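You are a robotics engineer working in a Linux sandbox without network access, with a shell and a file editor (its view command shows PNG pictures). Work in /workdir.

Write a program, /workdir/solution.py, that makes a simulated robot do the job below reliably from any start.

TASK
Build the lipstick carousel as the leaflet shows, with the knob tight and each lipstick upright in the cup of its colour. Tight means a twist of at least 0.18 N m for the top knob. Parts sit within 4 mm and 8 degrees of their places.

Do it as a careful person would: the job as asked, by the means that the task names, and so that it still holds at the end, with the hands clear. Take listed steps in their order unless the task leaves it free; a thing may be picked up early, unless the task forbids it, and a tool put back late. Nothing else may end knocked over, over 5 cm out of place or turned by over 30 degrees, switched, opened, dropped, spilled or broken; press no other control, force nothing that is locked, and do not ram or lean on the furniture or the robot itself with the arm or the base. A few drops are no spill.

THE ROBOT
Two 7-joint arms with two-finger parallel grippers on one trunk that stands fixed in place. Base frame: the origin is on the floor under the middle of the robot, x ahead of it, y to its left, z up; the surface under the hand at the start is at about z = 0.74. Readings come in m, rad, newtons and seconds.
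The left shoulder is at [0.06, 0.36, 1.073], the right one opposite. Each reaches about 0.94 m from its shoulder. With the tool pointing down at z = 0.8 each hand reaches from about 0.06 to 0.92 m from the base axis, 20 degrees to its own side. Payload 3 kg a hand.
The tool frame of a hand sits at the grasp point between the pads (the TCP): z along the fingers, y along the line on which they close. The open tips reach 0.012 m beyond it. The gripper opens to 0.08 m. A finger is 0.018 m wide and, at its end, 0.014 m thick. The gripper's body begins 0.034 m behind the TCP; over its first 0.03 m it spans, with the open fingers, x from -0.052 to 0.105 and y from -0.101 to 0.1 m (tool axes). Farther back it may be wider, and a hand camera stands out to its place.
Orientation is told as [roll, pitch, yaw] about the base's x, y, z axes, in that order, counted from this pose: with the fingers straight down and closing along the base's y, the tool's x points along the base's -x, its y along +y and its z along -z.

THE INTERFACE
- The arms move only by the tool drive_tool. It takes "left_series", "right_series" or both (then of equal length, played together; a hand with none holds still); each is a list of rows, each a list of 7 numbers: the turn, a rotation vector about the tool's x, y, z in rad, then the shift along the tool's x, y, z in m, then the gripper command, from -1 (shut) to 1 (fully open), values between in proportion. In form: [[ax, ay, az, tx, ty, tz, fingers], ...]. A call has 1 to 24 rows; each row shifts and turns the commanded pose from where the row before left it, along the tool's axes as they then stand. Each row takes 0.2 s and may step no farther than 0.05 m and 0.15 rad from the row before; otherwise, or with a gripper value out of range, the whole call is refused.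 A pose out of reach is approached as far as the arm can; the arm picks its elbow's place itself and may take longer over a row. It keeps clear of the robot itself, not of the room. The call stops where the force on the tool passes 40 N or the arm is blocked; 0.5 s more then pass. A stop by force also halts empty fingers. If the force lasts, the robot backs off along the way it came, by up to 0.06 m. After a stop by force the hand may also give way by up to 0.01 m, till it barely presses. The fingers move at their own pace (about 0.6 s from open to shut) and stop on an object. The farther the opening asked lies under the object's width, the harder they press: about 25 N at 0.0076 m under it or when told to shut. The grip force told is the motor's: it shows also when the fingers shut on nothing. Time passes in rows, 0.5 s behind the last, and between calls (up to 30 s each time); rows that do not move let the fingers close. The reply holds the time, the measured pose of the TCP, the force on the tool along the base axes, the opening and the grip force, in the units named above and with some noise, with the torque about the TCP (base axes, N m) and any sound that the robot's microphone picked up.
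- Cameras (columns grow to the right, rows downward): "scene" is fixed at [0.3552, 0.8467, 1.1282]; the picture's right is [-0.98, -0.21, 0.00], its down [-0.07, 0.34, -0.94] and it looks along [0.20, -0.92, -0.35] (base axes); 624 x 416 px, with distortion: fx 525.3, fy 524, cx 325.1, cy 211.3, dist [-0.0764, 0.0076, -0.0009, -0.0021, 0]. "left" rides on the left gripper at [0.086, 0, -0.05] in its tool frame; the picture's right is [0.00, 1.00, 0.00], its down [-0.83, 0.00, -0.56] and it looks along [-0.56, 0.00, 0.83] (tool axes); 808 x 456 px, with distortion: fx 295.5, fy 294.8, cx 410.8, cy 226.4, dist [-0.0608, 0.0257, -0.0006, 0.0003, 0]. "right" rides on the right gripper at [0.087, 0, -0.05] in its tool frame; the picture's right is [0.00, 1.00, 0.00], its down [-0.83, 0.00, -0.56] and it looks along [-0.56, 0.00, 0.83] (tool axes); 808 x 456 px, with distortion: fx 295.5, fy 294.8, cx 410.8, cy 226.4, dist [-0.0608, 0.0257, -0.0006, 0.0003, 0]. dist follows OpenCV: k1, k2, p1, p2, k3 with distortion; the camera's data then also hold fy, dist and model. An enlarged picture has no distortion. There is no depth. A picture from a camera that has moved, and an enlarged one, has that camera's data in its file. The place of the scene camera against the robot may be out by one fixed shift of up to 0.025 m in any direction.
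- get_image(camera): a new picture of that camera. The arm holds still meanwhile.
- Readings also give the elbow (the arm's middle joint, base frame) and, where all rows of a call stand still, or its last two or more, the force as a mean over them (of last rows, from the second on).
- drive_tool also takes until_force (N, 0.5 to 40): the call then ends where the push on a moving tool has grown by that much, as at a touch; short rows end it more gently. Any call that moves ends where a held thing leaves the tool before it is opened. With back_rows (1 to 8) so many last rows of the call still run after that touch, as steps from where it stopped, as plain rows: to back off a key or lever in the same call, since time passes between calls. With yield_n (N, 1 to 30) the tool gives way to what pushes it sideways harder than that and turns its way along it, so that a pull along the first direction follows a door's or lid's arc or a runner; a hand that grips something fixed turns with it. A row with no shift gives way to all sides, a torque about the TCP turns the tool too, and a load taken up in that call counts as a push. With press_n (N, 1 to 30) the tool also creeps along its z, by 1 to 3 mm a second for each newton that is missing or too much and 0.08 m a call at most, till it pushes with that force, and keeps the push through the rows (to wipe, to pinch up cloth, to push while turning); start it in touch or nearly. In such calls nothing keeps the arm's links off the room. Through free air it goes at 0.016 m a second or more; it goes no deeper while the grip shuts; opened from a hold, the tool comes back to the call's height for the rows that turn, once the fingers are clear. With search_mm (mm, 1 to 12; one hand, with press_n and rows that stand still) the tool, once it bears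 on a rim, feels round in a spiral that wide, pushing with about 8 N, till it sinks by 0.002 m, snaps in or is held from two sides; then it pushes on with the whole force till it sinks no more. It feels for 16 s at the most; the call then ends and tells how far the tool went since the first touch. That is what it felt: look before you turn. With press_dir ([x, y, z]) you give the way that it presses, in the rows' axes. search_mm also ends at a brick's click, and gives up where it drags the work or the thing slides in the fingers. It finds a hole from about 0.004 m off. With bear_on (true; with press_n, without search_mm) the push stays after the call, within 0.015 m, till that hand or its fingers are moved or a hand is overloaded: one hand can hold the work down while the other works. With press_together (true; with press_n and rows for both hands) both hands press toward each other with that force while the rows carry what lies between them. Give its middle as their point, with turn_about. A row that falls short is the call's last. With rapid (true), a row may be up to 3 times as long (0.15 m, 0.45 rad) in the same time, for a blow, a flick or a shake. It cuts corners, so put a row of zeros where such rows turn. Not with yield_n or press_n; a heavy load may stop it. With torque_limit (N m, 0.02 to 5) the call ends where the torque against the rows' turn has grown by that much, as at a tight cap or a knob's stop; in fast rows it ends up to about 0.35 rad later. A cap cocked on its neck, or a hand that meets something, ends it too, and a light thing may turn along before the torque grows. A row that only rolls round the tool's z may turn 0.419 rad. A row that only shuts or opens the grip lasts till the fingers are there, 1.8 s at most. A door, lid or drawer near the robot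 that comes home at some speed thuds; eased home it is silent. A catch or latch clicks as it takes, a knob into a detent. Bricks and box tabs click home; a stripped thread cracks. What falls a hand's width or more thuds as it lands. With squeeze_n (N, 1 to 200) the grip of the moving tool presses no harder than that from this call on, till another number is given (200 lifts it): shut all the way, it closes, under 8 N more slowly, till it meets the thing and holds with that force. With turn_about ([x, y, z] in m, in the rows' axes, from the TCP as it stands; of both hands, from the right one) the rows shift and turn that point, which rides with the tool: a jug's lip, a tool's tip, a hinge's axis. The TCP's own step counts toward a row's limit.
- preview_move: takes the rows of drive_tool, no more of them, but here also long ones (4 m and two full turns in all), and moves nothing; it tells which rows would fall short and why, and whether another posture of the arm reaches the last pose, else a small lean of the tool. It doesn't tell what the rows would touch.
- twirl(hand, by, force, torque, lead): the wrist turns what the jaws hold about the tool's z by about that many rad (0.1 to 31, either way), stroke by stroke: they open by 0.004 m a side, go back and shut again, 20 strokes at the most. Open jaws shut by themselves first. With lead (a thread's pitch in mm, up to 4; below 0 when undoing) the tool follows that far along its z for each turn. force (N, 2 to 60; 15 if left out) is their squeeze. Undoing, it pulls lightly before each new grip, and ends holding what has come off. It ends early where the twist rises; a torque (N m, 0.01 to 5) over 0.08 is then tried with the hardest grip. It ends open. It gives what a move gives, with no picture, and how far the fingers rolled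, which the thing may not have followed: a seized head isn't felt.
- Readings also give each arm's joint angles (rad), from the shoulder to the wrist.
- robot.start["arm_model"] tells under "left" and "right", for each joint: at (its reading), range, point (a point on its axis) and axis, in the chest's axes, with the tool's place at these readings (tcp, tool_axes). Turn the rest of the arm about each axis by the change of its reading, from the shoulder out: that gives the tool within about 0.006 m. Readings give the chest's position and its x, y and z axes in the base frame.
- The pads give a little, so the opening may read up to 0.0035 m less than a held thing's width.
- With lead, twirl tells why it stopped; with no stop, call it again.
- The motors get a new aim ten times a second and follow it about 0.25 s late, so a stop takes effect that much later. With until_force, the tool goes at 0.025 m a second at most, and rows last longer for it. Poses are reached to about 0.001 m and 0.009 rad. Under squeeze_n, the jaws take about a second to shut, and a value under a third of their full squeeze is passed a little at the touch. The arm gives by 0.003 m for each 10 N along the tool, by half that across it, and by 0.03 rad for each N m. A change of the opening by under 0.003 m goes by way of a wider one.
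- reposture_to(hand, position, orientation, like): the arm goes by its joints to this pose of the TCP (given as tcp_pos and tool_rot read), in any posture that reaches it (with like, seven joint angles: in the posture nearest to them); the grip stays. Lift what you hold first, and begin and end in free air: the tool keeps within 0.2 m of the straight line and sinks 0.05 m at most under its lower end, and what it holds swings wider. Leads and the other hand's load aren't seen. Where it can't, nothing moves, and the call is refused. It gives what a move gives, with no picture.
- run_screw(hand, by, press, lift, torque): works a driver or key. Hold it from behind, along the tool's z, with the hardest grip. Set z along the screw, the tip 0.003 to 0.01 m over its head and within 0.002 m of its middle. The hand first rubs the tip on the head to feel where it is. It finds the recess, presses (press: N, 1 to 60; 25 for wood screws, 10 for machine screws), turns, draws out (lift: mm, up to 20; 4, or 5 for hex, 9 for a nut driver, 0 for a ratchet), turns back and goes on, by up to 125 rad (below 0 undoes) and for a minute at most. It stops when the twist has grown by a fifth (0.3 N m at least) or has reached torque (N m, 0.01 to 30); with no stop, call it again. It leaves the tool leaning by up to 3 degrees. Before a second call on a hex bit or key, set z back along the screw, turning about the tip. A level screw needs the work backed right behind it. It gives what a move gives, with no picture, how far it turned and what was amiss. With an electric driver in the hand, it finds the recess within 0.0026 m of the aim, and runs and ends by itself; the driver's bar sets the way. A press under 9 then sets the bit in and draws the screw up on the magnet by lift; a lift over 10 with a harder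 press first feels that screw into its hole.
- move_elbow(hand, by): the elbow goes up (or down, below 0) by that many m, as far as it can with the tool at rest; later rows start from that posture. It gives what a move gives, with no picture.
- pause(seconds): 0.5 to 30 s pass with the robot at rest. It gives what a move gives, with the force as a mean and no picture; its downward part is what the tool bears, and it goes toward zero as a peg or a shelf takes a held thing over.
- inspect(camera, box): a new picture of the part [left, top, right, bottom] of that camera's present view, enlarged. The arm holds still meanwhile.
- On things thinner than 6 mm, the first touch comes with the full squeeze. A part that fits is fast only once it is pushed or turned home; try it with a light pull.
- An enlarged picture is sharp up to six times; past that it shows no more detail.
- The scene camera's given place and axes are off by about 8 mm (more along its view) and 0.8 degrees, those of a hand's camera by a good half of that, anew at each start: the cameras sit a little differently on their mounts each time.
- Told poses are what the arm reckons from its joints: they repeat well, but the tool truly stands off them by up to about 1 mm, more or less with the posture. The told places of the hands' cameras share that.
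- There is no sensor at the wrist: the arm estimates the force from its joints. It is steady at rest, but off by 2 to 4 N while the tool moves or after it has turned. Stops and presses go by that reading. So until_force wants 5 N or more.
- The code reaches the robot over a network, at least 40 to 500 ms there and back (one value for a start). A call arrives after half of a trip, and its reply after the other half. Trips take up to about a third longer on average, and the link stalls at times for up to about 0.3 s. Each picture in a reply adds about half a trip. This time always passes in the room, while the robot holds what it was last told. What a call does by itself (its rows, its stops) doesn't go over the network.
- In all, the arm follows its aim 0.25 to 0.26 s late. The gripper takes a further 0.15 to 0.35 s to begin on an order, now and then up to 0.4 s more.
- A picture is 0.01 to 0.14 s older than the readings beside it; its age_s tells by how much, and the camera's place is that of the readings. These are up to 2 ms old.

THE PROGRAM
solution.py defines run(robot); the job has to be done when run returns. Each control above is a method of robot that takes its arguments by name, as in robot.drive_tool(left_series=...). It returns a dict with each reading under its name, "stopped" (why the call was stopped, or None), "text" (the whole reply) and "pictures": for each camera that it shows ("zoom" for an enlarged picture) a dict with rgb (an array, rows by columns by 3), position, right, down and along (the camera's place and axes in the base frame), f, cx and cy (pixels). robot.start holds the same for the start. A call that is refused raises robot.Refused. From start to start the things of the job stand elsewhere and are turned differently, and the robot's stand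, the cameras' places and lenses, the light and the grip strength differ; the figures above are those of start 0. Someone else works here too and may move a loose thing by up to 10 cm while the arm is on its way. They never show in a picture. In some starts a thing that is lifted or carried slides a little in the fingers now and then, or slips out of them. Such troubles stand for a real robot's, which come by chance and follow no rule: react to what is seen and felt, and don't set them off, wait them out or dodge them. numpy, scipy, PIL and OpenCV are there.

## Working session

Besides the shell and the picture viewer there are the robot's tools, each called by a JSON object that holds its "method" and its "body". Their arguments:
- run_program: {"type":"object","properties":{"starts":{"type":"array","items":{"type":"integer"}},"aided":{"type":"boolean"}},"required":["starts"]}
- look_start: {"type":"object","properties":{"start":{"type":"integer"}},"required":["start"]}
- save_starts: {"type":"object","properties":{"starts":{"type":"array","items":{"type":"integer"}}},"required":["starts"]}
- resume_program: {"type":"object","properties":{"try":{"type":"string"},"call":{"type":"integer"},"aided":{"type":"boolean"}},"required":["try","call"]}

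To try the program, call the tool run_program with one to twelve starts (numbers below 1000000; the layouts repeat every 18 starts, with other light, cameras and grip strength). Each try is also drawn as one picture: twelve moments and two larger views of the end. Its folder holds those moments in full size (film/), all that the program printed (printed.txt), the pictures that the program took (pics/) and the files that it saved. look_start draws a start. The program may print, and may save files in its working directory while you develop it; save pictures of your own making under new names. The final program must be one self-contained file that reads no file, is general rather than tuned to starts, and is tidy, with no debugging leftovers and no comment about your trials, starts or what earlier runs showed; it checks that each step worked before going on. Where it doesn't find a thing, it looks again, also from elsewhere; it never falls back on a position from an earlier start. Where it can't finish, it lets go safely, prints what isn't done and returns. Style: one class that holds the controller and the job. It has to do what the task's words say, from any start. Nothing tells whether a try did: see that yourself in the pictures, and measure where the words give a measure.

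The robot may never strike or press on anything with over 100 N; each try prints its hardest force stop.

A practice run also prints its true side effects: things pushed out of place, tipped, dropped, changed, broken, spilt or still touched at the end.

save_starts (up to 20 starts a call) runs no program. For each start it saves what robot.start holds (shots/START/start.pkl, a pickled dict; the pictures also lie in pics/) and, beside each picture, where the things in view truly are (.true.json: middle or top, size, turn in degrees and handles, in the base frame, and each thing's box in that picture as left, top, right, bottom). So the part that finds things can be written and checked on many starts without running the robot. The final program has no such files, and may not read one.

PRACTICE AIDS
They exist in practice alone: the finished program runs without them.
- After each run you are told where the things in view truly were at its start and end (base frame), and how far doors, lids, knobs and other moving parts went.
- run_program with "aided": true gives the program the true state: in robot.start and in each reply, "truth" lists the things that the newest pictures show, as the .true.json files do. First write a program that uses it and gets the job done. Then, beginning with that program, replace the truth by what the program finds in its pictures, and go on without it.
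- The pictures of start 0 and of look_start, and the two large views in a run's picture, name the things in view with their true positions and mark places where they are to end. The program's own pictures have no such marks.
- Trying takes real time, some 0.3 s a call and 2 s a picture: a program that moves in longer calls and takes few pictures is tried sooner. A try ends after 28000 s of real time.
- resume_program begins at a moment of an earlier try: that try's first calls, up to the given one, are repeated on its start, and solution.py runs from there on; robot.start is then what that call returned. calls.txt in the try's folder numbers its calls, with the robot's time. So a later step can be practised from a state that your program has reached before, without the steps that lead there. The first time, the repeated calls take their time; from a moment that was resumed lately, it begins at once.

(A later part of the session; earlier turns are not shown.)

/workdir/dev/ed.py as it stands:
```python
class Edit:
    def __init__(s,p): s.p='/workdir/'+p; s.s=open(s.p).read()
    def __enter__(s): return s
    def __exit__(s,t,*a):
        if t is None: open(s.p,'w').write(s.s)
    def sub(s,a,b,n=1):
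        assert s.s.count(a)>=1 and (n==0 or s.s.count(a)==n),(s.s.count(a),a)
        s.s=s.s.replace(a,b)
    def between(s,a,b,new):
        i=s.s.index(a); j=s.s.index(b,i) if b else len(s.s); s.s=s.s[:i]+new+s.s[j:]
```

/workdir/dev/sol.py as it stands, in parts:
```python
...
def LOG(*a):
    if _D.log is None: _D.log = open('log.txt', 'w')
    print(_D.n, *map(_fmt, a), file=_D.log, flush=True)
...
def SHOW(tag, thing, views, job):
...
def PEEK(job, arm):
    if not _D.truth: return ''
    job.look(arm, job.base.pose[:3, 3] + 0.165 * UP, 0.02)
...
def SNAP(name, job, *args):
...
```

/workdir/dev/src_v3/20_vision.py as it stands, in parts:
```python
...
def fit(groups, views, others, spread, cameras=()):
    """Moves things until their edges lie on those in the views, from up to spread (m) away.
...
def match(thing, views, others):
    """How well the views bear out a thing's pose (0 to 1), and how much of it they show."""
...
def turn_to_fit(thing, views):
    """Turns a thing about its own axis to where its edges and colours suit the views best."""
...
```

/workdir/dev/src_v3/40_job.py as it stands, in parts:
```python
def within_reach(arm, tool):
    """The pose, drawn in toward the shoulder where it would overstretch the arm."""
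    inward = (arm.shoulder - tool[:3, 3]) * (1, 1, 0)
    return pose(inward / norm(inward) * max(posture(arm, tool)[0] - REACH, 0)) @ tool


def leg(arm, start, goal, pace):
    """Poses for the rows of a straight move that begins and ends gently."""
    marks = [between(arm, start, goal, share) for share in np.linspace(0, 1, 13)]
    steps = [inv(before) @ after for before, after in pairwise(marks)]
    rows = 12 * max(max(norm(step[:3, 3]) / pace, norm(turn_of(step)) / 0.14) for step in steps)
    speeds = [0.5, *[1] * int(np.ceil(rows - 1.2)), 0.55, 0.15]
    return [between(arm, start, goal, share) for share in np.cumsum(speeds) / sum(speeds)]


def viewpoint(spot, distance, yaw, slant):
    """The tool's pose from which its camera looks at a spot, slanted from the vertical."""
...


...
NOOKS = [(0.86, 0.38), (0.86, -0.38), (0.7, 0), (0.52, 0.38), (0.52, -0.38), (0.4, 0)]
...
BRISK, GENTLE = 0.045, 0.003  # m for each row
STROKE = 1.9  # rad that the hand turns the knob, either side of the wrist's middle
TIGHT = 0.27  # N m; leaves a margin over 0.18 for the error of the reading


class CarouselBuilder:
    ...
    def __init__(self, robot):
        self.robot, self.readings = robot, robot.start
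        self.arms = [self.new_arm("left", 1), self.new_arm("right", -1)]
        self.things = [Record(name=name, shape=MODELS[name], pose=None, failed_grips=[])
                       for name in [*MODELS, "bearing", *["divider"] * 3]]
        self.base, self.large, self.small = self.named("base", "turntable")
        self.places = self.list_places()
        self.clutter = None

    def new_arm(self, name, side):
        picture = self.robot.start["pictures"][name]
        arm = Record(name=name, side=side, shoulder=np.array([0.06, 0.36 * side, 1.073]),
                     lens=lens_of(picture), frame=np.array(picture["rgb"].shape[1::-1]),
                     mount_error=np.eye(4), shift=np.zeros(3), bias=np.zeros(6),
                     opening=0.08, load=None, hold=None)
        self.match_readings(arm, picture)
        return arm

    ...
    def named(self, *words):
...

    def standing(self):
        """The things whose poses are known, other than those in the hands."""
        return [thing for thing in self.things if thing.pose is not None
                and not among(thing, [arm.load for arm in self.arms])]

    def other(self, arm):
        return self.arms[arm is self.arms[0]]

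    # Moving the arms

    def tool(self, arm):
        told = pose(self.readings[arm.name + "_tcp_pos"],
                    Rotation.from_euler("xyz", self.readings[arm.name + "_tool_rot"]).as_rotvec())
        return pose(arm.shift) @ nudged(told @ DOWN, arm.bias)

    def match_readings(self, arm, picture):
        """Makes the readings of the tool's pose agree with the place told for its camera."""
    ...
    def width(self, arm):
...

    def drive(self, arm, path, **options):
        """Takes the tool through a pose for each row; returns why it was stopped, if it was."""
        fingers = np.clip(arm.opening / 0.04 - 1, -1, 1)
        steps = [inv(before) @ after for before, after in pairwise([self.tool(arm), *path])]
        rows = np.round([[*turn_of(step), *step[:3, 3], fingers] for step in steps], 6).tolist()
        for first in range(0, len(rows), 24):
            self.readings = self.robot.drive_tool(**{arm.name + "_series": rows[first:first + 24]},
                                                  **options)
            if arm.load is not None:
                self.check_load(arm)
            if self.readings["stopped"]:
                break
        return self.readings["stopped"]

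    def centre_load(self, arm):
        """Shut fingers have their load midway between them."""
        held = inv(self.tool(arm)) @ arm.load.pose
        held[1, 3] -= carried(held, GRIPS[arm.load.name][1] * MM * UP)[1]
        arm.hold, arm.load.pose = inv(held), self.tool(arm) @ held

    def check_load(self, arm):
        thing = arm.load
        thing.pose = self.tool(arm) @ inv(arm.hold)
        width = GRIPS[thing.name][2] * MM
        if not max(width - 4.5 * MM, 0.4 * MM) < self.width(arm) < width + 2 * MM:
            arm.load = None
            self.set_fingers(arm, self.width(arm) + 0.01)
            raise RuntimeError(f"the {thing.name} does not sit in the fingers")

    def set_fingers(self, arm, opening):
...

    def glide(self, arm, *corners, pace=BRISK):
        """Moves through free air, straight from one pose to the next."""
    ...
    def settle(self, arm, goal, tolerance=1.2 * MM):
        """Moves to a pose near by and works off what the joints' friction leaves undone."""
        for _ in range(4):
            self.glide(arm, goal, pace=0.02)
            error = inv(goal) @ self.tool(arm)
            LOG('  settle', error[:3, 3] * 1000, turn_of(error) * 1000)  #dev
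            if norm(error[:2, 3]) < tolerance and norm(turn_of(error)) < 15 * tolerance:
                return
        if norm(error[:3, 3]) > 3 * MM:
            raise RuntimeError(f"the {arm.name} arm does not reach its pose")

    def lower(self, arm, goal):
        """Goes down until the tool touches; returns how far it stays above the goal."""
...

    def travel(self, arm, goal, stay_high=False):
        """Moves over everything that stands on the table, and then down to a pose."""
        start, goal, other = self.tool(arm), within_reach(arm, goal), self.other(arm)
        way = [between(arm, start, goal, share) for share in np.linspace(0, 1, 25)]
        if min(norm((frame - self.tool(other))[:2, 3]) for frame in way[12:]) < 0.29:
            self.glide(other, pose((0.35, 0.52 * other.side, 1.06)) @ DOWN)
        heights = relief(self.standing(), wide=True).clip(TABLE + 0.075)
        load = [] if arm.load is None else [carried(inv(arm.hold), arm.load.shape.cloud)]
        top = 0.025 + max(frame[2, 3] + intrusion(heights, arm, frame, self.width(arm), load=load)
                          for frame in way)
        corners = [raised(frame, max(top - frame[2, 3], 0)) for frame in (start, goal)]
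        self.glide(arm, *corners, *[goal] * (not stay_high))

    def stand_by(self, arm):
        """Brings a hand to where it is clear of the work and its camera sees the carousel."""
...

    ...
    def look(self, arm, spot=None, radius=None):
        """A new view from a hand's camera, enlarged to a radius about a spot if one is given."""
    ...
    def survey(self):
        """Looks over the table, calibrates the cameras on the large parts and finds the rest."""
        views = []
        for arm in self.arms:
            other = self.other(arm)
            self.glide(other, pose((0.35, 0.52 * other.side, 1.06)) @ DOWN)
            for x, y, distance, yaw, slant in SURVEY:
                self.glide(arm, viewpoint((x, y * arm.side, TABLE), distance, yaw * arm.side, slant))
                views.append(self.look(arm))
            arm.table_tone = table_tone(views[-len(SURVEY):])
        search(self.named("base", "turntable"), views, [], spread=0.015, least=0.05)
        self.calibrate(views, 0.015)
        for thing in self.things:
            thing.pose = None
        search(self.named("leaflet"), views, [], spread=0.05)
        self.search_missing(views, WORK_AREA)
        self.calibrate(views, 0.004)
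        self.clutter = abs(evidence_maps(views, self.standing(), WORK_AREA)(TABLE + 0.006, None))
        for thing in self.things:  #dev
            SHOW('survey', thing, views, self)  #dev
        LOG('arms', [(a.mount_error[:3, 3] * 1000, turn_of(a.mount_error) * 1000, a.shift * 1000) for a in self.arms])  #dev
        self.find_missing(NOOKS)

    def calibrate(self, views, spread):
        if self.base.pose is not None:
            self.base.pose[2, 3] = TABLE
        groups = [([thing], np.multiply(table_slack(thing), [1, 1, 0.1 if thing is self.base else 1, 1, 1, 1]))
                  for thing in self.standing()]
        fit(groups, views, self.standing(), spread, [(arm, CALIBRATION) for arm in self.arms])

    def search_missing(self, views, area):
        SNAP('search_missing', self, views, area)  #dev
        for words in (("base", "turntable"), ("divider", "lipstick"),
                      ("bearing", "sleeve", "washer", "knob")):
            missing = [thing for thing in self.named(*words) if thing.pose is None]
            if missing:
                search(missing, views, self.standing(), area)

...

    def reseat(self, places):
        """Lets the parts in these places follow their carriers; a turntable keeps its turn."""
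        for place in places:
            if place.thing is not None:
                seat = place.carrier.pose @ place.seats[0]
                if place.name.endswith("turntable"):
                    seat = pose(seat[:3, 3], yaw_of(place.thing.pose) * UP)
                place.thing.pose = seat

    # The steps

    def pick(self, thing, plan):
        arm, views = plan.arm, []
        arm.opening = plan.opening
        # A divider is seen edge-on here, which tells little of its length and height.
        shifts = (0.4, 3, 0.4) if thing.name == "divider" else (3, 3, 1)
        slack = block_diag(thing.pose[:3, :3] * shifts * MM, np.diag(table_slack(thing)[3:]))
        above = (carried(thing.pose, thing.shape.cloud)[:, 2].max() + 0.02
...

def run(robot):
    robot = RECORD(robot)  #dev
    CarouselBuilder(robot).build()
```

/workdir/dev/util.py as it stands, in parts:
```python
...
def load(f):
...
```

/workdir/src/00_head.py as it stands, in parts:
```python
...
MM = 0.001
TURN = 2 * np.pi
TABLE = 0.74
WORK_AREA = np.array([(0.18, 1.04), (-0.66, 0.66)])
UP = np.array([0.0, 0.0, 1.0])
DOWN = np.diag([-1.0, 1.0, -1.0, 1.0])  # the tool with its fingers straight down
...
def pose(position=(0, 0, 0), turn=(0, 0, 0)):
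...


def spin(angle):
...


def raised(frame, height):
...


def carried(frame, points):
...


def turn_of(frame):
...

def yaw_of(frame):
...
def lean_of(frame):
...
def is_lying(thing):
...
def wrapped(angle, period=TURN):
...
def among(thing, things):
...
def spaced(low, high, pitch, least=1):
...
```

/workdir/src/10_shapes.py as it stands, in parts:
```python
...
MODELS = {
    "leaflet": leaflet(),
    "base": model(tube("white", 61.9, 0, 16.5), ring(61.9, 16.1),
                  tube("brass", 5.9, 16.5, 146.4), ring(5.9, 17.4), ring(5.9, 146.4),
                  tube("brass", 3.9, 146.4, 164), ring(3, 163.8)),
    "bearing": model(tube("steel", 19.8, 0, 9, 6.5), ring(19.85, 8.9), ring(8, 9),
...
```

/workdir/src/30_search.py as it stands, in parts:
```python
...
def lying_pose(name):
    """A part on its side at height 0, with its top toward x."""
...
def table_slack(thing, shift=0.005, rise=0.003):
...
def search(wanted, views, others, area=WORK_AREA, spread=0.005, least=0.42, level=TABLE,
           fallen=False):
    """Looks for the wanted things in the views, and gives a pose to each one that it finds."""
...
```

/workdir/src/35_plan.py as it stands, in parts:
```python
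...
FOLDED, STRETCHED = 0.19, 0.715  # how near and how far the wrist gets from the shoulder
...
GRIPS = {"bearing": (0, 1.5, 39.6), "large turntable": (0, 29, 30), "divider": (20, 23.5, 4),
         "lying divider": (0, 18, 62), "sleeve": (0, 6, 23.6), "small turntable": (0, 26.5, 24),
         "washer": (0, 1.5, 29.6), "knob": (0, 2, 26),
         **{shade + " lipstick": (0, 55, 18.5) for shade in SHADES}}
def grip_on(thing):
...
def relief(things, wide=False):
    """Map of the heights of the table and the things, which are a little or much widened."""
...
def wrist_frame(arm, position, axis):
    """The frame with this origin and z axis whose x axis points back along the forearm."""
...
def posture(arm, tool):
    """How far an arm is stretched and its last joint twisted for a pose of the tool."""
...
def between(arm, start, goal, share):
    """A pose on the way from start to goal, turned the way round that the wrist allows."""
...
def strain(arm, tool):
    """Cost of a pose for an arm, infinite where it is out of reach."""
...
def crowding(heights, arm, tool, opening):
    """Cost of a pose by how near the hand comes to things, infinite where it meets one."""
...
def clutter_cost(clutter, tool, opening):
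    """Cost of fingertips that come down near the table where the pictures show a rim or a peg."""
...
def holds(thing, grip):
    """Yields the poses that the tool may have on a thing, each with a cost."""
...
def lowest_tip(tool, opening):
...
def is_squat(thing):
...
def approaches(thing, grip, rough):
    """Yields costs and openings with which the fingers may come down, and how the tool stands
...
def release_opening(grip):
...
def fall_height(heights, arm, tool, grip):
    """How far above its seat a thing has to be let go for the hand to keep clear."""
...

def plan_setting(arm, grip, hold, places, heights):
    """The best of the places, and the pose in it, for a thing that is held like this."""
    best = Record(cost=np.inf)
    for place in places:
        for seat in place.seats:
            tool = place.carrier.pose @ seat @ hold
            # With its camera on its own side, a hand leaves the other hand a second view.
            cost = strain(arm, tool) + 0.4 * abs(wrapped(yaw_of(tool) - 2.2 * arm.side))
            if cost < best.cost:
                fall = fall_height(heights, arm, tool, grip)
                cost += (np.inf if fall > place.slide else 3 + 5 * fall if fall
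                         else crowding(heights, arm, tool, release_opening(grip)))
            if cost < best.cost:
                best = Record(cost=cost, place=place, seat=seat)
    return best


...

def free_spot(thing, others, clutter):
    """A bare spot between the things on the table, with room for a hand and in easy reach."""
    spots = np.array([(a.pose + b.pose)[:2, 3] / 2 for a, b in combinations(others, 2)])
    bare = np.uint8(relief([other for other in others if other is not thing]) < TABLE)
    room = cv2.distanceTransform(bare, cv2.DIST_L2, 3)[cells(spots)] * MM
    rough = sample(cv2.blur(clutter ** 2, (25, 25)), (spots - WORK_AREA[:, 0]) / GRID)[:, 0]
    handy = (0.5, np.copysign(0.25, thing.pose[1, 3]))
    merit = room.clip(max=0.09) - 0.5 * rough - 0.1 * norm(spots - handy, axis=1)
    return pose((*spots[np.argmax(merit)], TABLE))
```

```bash
cd /workdir/dev && python - <<'E'
from ed import Edit
with Edit('src/35_plan.py') as e:
    e.between("def plan_setting(","def free_spot(","")
with Edit('src/40_job.py') as e:
    e.between("def within_reach(","def leg(",'''def within_reach(arm, tool):
    """The pose, shifted to or from the shoulder where the arm could not stretch or fold so far."""
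    inward, stretch = (arm.shoulder - tool[:3, 3]) * (1, 1, 0), posture(arm, tool)[0]
    return pose(inward / norm(inward) * (stretch - np.clip(stretch, FOLDED, STRETCHED))) @ tool


def rows_for(path, opening):
    steps = [inv(before) @ after for before, after in pairwise(path)]
    fingers = np.clip(opening / 0.04 - 1, -1, 1)
    return np.round([[*turn_of(step), *step[:3, 3], fingers] for step in steps], 6).tolist()


''')
    e.between("STROKE = 1.9","\n\nclass",'''STROKE = 1.9  # rad that the hand turns the knob, either side of the wrist's middle
PITCH, KNOB_HOME = 1.25 * MM, 154.4 * MM
TIGHT = 0.25  # N m; leaves a margin over 0.18 for the error of the reading
''')
    e.sub('''        self.clutter = None
''','''        self.clutter = None  # map of the edges on the table
        self.step = None  # the transfer that is under way
        self.last_seen = []  # spots where things were lost from sight
        self.knob_twist = 0
''')
    e.sub("opening=0.08, load=None, hold=None)","opening=0.08, load=None, hold=None)")
    e.between('''    def other(self, arm):''','''    # Moving the arms''','''    def loose(self):
        """The parts that have not been put on the carousel."""
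        return [thing for thing in self.named(*GRIPS)
                if not among(thing, [place.thing for place in self.places])]

    def decks(self):
        """The base and the turntables that are on it."""
        return [deck for deck in (self.base, self.large, self.small)
                if not among(deck, self.loose())]

    def other(self, arm):
        return self.arms[arm is self.arms[0]]

''')
    e.between('''        fingers = np.clip(arm.opening / 0.04''','''        for first in range''','''        rows = rows_for([self.tool(arm), *path], arm.opening)
''')
    e.sub("GRIPS[arm.load.name][1] * MM * UP","self.step.grip.tips * UP")
    e.sub("width = GRIPS[thing.name][2] * MM\n","width = self.step.grip.width\n")
    e.sub('''            if norm(error[:2, 3]) < tolerance and norm(turn_of(error)) < 15 * tolerance:
''','''            if max(norm(error[:3, 3] * (1, 1, 0.3)), norm(turn_of(error)) / 15) < tolerance:
''')
    e.sub('''        start, goal, other = self.tool(arm), within_reach(arm, goal), self.other(arm)
''','''        self.raise_elbow(arm)
        start, goal, other = self.tool(arm), within_reach(arm, goal), self.other(arm)
''')
    e.sub('''    def travel(self''','''    def raise_elbow(self, arm):
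        """Brings the elbow back up where turns of the wrist have swung it aside."""
        across = wrist_frame(arm, self.tool(arm)[:3, 3], -UP)[:3, 1]
        if abs((self.readings[arm.name + "_elbow"] - arm.shoulder) @ across) > 0.12:
            LOG('  elbow', self.readings[arm.name + "_elbow"], self.readings[arm.name + '_joint angles'])  #dev
            self.readings = self.robot.move_elbow(hand=arm.name, by=0.15)
            LOG('  elbow', self.readings[arm.name + "_elbow"], self.readings[arm.name + '_joint angles'])  #dev

    def travel(self''')
    e.sub("self.glide(other, pose((0.35, 0.52 * other.side, 1.06)) @ DOWN)","self.glide(other, other.rest)",2)
    e.sub("opening=0.08, load=None, hold=None)","rest=pose((0.35, 0.52 * side, 1.06)) @ DOWN, opening=0.08, load=None, hold=None)")
    e.sub("        self.search_missing(views, WORK_AREA)\n","        self.search_missing(views, WORK_AREA, fallen=False)\n")
    e.sub("        self.find_missing(NOOKS)\n","")
    e.between("        groups = [([thing], np.multiply(table_slack","        fit(groups, views, self.standing(), spread",'''        groups = [([thing], table_slack(thing, rise=(0.3 if thing is self.base else 3) * MM))
                  for thing in self.standing()]
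''')
    e.between("    def search_missing(","    def reseat(",'''    def search_missing(self, views, area, fallen):
        SNAP('search_missing', self, views, area)  #dev
        for words in (("base", "turntable"), ("divider", "lipstick"),
                      ("bearing", "sleeve", "washer", "knob")):
            missing = [thing for thing in self.named(*words) if thing.pose is None]
            if missing:
                search(missing, views, self.standing(), area, fallen=fallen)

    def look_around(self, spot):
        """Views of a spot from three sides, and the area that they cover."""
        arm, views = self.arms[int(spot[1] < 0)], []
        arm.opening = 0.08
        for yaw in np.arctan2(spot[1] - arm.shoulder[1], spot[0]) + np.array([-0.9, 0, 0.9]):
            self.travel(arm, viewpoint(spot, 0.35, yaw, 0.6), stay_high=True)
            views.append(self.look(arm))
        return views, np.add.outer(spot[:2], (-0.22, 0.22))

    def lose(self, thing):
        if thing.pose is not None:
            self.last_seen.append(thing.pose[:2, 3])
        thing.pose = None

    def find_missing(self):
        """Looks where things were last seen, and then all over, until every one is found."""
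        nooks = list(NOOKS)
        for _ in range(2 * len(NOOKS)):
            missing = [thing.name for thing in self.things if thing.pose is None]
            if not missing or not self.last_seen + nooks:
                break
            views, area = self.look_around((*(self.last_seen or nooks).pop(0), TABLE))
            for thing in self.loose():
                if thing.pose is not None:
                    seen = match(thing, views, self.standing())
                    if seen.shown > 1 and seen.score < 0.15:
                        SHOW('gone', thing, views, self)  #dev
                        self.lose(thing)
            sought = [thing for thing in self.things if thing.pose is None]  #dev
            self.search_missing(views, area, fallen=True)
            for thing in sought:  #dev
                SHOW('found', thing, views, self)  #dev
        self.last_seen = []
        if missing:
            raise RuntimeError("not to be seen: " + ", ".join(missing))

    def find_carousel(self):
        """Finds the carousel anew by its uppermost deck; returns the views of it."""
        top = self.decks()[-1]
        views, area = self.look_around(top.pose[:3, 3])
        found = Record(name=top.name, pose=None)
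        others = [thing for thing in self.standing() if thing.name == "leaflet"
                  or among(thing, self.loose()) and norm((thing.pose - top.pose)[:2, 3]) > 0.09]
        search([found], views, others, area, least=0.3, level=top.pose[2, 3])
        if found.pose is not None:
            LOG('carousel moved', (found.pose - top.pose)[:3, 3] * 1000)  #dev
            top.pose = found.pose
            self.base.pose[:2, 3] = found.pose[:2, 3]
        for deck in reversed(self.decks()):
            self.track(views[0].arm, views, deck)
        return views

    def watch(self, arm, spot):
        """The other hand's view of a spot on the carousel."""
        return self.look(self.other(arm), spot - 0.22 * (spot[2] - TABLE) * UP, 0.095)

    def track(self, arm, views, carrier):
        """Follows the carousel, which slides and turns freely, and the hand's load, which may
        have slid and swung in the fingers. The last view's camera may be out by a little.
        """
        SNAP('track', self, arm, views, carrier)  #dev
        self.base.pose[2, 3] = TABLE
        self.reseat(self.places)
        decks = self.decks()
        groups = [(decks, [1.5 * MM, 1.5 * MM, MM, 0, 0, 0]),
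                  *(([deck], [0.3 * MM] * 3 + [0, 0, 0.05]) for deck in decks[1:])]
        views[-1].arm = Record(**vars(views[-1].arm))
        cameras = [(views[-1].arm, [0] * 6 + [1.5 * MM] * 3)]
        fit(groups, views, self.standing(), 0.006, cameras)
        if carrier.shape.period:
            turn_to_fit(carrier, views)
            self.reseat(self.places)
        if arm.load is not None:
            self.centre_load(arm)
            before = arm.load.pose  #dev
            axes = self.tool(arm)[:3, :3]
            slack = [0.004, MM, 0.004, 0.01, 0.06, 0.02 * bool(arm.load.shape.period)]
            groups.append(([arm.load], block_diag(axes, axes) * slack))
        fit(groups, views, self.standing(), 0.006, cameras)
        self.reseat([place for place in self.places if place.carrier is not self.base])
        for thing in decks:  #dev
            SHOW('  track', thing, views, self)  #dev
        LOG('  watcher', (views[-1].arm.shift - self.arms[views[-1].arm.side < 0].shift) * 1000)  #dev
        if match(decks[-1], views, self.standing()).score < 0.25:
            raise RuntimeError("the carousel is not where it was")
        if arm.load is not None:
            LOG('  in hand', axes.T @ (arm.load.pose - before)[:3, 3] * 1000, axes.T @ turn_of(arm.load.pose @ inv(before)) * 1000)  #dev
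            SHOW('  load', arm.load, views, self)  #dev
            if match(arm.load, views, self.standing()).score < 0.25:
                raise RuntimeError(f"the {arm.load.name} is not seen in the fingers")
            arm.hold = inv(arm.load.pose) @ self.tool(arm)

''')
    e.between("    # The steps","def run(robot)",'''    def confirm(self, thing, place, seat, views):
        """Notes a thing as being in its place if the views bear that out, and else as lost."""
        last, thing.pose = thing.pose, place.carrier.pose @ seat
        lean = 0.003 if place.carrier is self.base else 0.03
        slack = [MM, MM, 0.003, lean, lean, 0.1 * bool(thing.shape.period)]
        fit([([thing], slack)], views, self.standing(), 0.004)
        error = inv(place.carrier.pose @ seat) @ thing.pose
        LOG('  seat', error[:3, 3] * 1000, turn_of(error) * 1000)  #dev
        SHOW('  seat', thing, views, self)  #dev
        place.thing = thing
        if (match(thing, views, self.standing()).score < 0.3 or norm(error[:3, 3]) > 0.003
                or lean_of(error) > 0.12):
            place.thing, thing.pose = None, last
            self.lose(thing)

    # Planning

    def reaches(self, arm, goal):
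        start, above = self.tool(arm), raised(goal, 0.1)
        path = [within_reach(arm, between(arm, start, above, share)) for share in spaced(0, 1, 0.1)]
        rows = rows_for([start, *path, above, goal], arm.opening)
        return "short" not in self.robot.preview_move(**{arm.name + "_series": rows})["text"]

    def plan_setting(self, arm, grip, hold, places, heights):
        """The best of the places, and the pose in it, for a thing that is held like this."""
        options = [Record(place=place, seat=seat, tool=place.carrier.pose @ seat @ hold)
                   for place in places for seat in place.seats]
        for option in options:
            # With its camera on its own side, a hand leaves the other hand a second view.
            option.cost = (strain(arm, option.tool)
                           + 0.4 * abs(wrapped(yaw_of(option.tool) - 2.2 * arm.side)))
        best = Record(cost=np.inf)
        for option in sorted(options, key=lambda option: option.cost):
            if option.cost < best.cost:
                fall = fall_height(heights, arm, option.tool, grip)
                option.cost += (np.inf if fall > option.place.slide else 3 + 5 * fall if fall
                                else crowding(heights, arm, option.tool, release_opening(grip)))
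            if option.cost < best.cost and self.reaches(arm, raised(option.tool, fall)):
                best = option
        return best

    def plan_transfer(self, thing, places, others):
        """Chooses the arm, the grip and the place for a thing; None where there is no way."""
        heights, grip = relief([other for other in others if other is not thing]), grip_on(thing)
        floor = carried(thing.pose, thing.shape.cloud)[:, 2].min() + 1.5 * MM
        ways, options = list(approaches(thing, grip, rough=not places[0].depth)), []
        for arm, (cost, hold) in product(self.arms, holds(thing, grip)):
            tool = thing.pose @ hold
            cost += 6 * max(arm.side * (places[0].carrier.pose - tool)[1, 3], 0)
            for likeness_of_axes in ((tool * failed).sum(0) for failed in thing.failed_grips):
                cost += max(likeness_of_axes[0], 0) ** 8 + 3 * likeness_of_axes[1] ** 8
            options += [Record(cost=cost + extra, arm=arm, hold=hold, tool=tool @ off,
                               opening=opening) for extra, opening, off in ways]
        best, setting_costs = Record(cost=np.inf), {}
        for option in sorted(options, key=lambda option: option.cost):
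            arm, hold, tool = option.arm, option.hold, option.tool
            if option.cost < best.cost:
                tool = raised(tool, max(floor - lowest_tip(tool, option.opening), 0))
                option.cost += strain(arm, tool)
            if option.cost < best.cost:
                option.cost += (clutter_cost(self.clutter, tool, option.opening)
                                + crowding(heights, arm, tool, option.opening))
            if option.cost < best.cost:
                kind = arm.name, *np.round(hold if thing.shape.period else hold[2], 3).flat
                if kind not in setting_costs:
                    setting_costs[kind] = self.plan_setting(arm, grip, hold, places, heights).cost
                option.cost += setting_costs[kind]
            if option.cost < best.cost and self.reaches(arm, tool):
                best, option.approach = option, inv(thing.pose) @ tool
        if best.cost < np.inf:
            setting = self.plan_setting(best.arm, grip, best.hold, places, heights)
            if setting.cost < np.inf:
                return Record(thing=thing, grip=grip, place=setting.place, seat=setting.seat,
                              **vars(best))
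        return None

    def plan_aside(self, thing):
        """A plan that stands a thing on a free spot. A squat one rights itself from a lean; one
        that cannot be stood up as it lies is laid down with its top toward the robot.
        """
        spot = Record(pose=free_spot(thing, self.standing(), self.clutter))
        lean = 0.4 * (is_lying(thing) and is_squat(thing))
        rest = pose(thing.shape.radius * np.sin(lean) * UP, lean * np.cross(thing.pose[2, :3], UP))
        choices = [[spin(angle) @ rest for angle in spaced(0, TURN, TURN / 72)]]
        if is_lying(thing):
            choices.append([spin(angle) @ lying_pose(thing.name) for angle in (-1.9, 1.9)])
        plans = (self.plan_transfer(thing, [Record(carrier=spot, seats=seats, depth=0, slide=0)],
                                    self.standing()) for seats in choices)
        return next(filter(None, plans), None)

    def plans_for(self, name):
        """Yields plans, or None, that put a part of this name in its place or clear the way."""
        places = [place for place in self.places if place.name == name and place.thing is None]
        parts = [thing for thing in self.loose() if thing.name == name]
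        for thing in parts:
            if not is_lying(thing):
                yield self.plan_transfer(thing, places if name == "divider" else places[:1],
                                         self.standing())
        nearest = sorted(self.loose(), key=lambda other: norm((other.pose - parts[0].pose)[:2, 3]))
        yield from map(self.plan_aside, nearest[:4])

    # The steps

    def pick(self, plan):
        arm, thing, views = plan.arm, plan.thing, []
        arm.opening = plan.opening
        slack = np.diag(table_slack(thing, 0.003, MM))
        if plan.grip.offset:  # a divider, seen edge-on, shows little of its length and height
            slack[:3, :3] = thing.pose[:3, :3] * (0.4, 3, 0.4) * MM
        above = (carried(thing.pose, thing.shape.cloud)[:, 2].max() + 0.008
                 - lowest_tip(thing.pose @ plan.approach, plan.opening))
        for move, height in ((self.travel, above + 0.08), (self.settle, above)):
            move(arm, raised(thing.pose @ plan.approach, height))
            views.append(self.look(arm, carried(thing.pose, thing.shape.middle),
                                   thing.shape.size + 0.012))
            fit([([thing], slack)], views, self.standing(), 0.006)
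            SHOW('  pick', thing, views, self)  #dev
            if match(thing, views[-1:], self.standing()).score < 0.3:
                raise RuntimeError(f"the {thing.name} is not where it was")
        plan.origin = thing.pose
        thing.failed_grips.append(thing.pose @ plan.approach)
        self.settle(arm, raised(thing.pose @ plan.approach, above - 0.004))
        leeway = np.clip(above / 5, 2.5 * MM, 4.5 * MM)
        if self.lower(arm, thing.pose @ plan.approach) > leeway:
            raise RuntimeError(f"the fingers do not get down beside the {thing.name}")
        self.set_fingers(arm, 0)
        LOG('  held', (inv(self.tool(arm)) @ thing.pose)[:3, 3] * 1000, self.width(arm), self.readings[arm.name + '_grip_force'], self.readings[arm.name + '_force'])  #dev
        arm.load = thing
        self.centre_load(arm)
        self.check_load(arm)
        thing.failed_grips.pop()
        self.glide(arm, raised(self.tool(arm), 0.03), pace=0.01)

    def insert(self, plan):
        """Lines the load up over its place and lowers it as far as the hand can follow."""
        arm, thing, place = plan.arm, plan.thing, plan.place

        def seated(height=0.0):
            return raised(place.carrier.pose @ plan.seat @ arm.hold, height)

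        self.travel(arm, seated(place.depth + 0.018))
        for attempt in range(7):
            mouth = carried(place.carrier.pose @ plan.seat, place.depth * UP)
            views = [self.look(arm, thing.pose[:3, 3], thing.shape.size + 0.035),
                     self.watch(arm, mouth)]
            self.track(arm, views, place.carrier)
            error = inv(self.tool(arm)) @ seated(place.depth + 0.018)
            LOG('  error', error[:3, 3] * 1000, turn_of(error) * 1000)  #dev
            if norm(error[:3, 3]) < 0.005 and norm(turn_of(error)) < 0.07:
                aside = pose(carried(spin(2.1 * attempt), (MM * (attempt > 1), 0, 0)))
                fall = fall_height(relief(self.standing()), arm, seated(), plan.grip)
                self.settle(arm, aside @ seated(place.depth + 0.003), 0.5 * MM)
                leeway = np.clip(place.depth / 3, 2 * MM, 6 * MM)
                if self.lower(arm, aside @ seated(min(fall, place.slide))) < leeway:
                    return
            self.glide(arm, seated(place.depth + 0.018), pace=0.01)
        raise RuntimeError(f"the {thing.name} does not go into its place")

    def release(self, arm):
        arm.load = None
        self.set_fingers(arm, release_opening(self.step.grip))

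    def set_down(self, arm, goal):
        """Lowers the load on to the table or a tray, with the tool at about this pose."""
        self.travel(arm, raised(goal, 0.03))
        self.settle(arm, raised(goal, 0.025))
        self.lower(arm, raised(goal, -0.003))
        self.release(arm)
        self.glide(arm, raised(self.tool(arm), 0.08), pace=0.025)

    def advance_slots(self, arm):
        """Pushes the divider between the open fingers a quarter round, for the next slot."""
        post, start = pose(self.base.pose[:3, 3]), self.tool(arm)
        turns = [post @ spin(-arm.side * TURN / 8 * (1 - np.cos(phase))) @ inv(post)
                 for phase in np.linspace(0, np.pi, 21)[1:]]
        stopped = self.drive(arm, [turn @ start for turn in turns])
        LOG('  swing', stopped, self.readings[arm.name + '_force'])  #dev
        self.large.pose = self.large.pose @ spin(yaw_of(self.tool(arm) @ inv(start)))
        self.reseat(self.places)

    def check_seat(self, step):
        """Lifts the open hand and makes sure that the thing has stayed in its place."""
        arm, thing, place = step.arm, step.thing, step.place
        thing.pose = place.carrier.pose @ step.seat
        self.glide(arm, raised(self.tool(arm), 0.08), pace=0.025)
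        middle = carried(thing.pose, thing.shape.middle)
        views = [self.look(arm, middle, thing.shape.size + 0.035), self.watch(arm, middle)]
        self.track(arm, views, place.carrier)
        self.confirm(thing, place, step.seat, views)
        if place.thing is None:
            raise RuntimeError(f"the {thing.name} is not seen in its place")

    def transfer(self, plan):
        LOG('==', plan.thing.name, self.readings['t'], plan.arm.name, round(plan.cost, 1), plan.opening, posture(plan.arm, plan.tool), np.degrees([lean_of(plan.tool @ DOWN), np.arcsin(plan.tool[2, 1])]), '' if plan.place.depth else ('ASIDE', plan.place.carrier.pose[:3, 3], lean_of(plan.seat)))  #dev
        arm, place, self.step = plan.arm, plan.place, plan
        self.stand_by(self.other(arm))
        self.pick(plan)
        if among(place, self.places):
            self.insert(plan)
            self.release(arm)
            if sum(thing.name == "divider" == place.name for thing in self.loose()) > 1:
                self.advance_slots(arm)
            self.check_seat(plan)
        else:
            self.set_down(arm, place.carrier.pose @ plan.seat @ plan.hold)
            plan.thing.failed_grips = []
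            self.lose(plan.thing)
        self.step = None
        self.find_missing()

    def roll(self, arm, steps, **options):
        start = self.tool(arm)
        return self.drive(arm, [start @ spin(angle) for angle in np.cumsum(steps)], **options)

    def turn_knob(self, arm, steps):
        """One stroke, pressing so that the base does not turn along. Returns its twist: the
        wrist's torque at the end, less what it reads once the fingers are open.
        """
        torque, limit = arm.name + "_wrist_torque", TIGHT + 0.1
        self.set_fingers(arm, 0)
        if abs(self.width(arm) - 2 * MODELS["knob"].radius) > 0.003:
            self.set_fingers(arm, 0.046)
            raise RuntimeError("the knob is not between the fingers")
        peak = self.readings[torque][2] + limit
        if not self.roll(arm, [0, 0, 0, *steps], press_n=14, torque_limit=limit):
            peak = self.readings[torque][2]
        LOG('  stroke', round(posture(arm, self.tool(arm))[1], 2), self.tool(arm)[:3, 3], self.width(arm), self.readings[arm.name + '_force'])  #dev
        self.set_fingers(arm, 0.046)
        return peak - self.readings[torque][2]

    def tighten(self, place):
        """Runs the knob down its thread, then goes on gently until two strokes find it tight."""
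        def grip(arm):
            axis = carried(self.base.pose, (KNOB_HOME + 0.018) * UP)
            return wrist_frame(arm, axis, -UP) @ spin(arm.side * TURN / 8 - STROKE)

        arm = min(self.arms, key=lambda arm: abs(posture(arm, grip(arm))[0] - 0.5))
        self.stand_by(self.other(arm))
        arm.opening, spot, twists = 0.046, place.thing.pose[:3, 3], [0]
        self.travel(arm, raised(grip(arm), 0.045))
        views = [self.look(arm, spot - 0.03 * UP, 0.08), self.watch(arm, spot)]
        self.track(arm, views, self.small)
        self.settle(arm, raised(grip(arm), 0.03))
        while twists[-1] < TIGHT or sorted(twists[-3:])[-2] < TIGHT:
            if len(twists) > 25:
                raise RuntimeError("the knob does not get tight")
            self.settle(arm, grip(arm))
            gap = place.seats[0][2, 3] - KNOB_HOME
            twist = self.turn_knob(arm, [0.3] * 12 if gap > PITCH / 4 else [0.06] * 15)
            twists += [twist] * int(gap <= PITCH / 4 or twist > TIGHT)
            turned = posture(arm, self.tool(arm))[1] + STROKE
            place.seats = [pose((KNOB_HOME + max(gap - turned / TURN * PITCH, 0)) * UP)]
            count = int(turned / 0.3) + 3
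            self.roll(arm, [-turned / count] * count)
            LOG('  twist', twist, self.readings['t'], self.tool(arm)[2, 3], PEEK(self, self.other(arm)) if gap < PITCH else '')  #dev
        self.knob_twist = twists[-1]
        self.step = Record(arm=arm, thing=place.thing, place=place, seat=place.seats[0])
        self.check_seat(self.step)

    def clear_corners(self):
        """Sets aside those parts that the finished carousel would keep the hands from."""
        stack = [place for place in self.places if place.carrier is self.base]
        future = [Record(shape=MODELS[place.name], pose=self.base.pose @ place.seats[0])
                  for place in stack if place.name.endswith("turntable")]
        for thing in self.loose():
            if norm((thing.pose - self.base.pose)[:2, 3]) < 0.2 and not thing.shape.period:
                later = self.plan_aside(thing, future)
                if later is None or later.cost > 9:
                    now = self.plan_aside(thing)
                    if now is not None and (later is None or now.cost < later.cost - 2):
                        self.transfer(now)

    def free_hands(self):
        for arm in self.arms:
            if arm.load is not None:
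                self.set_down(arm, self.step.origin @ arm.hold)
            elif self.tool(arm)[2, 3] < TABLE + 0.2:
                self.glide(arm, raised(self.tool(arm), 0.08), pace=0.025)

    def take_stock(self):
        """After a setback, finds out what has become of the carousel and of the last part."""
        step, self.step = self.step, None
        if self.base.pose is not None:
            views = self.find_carousel()
            ...

    def build(self):
        ...


''')
E
```

```text
(no output)
```

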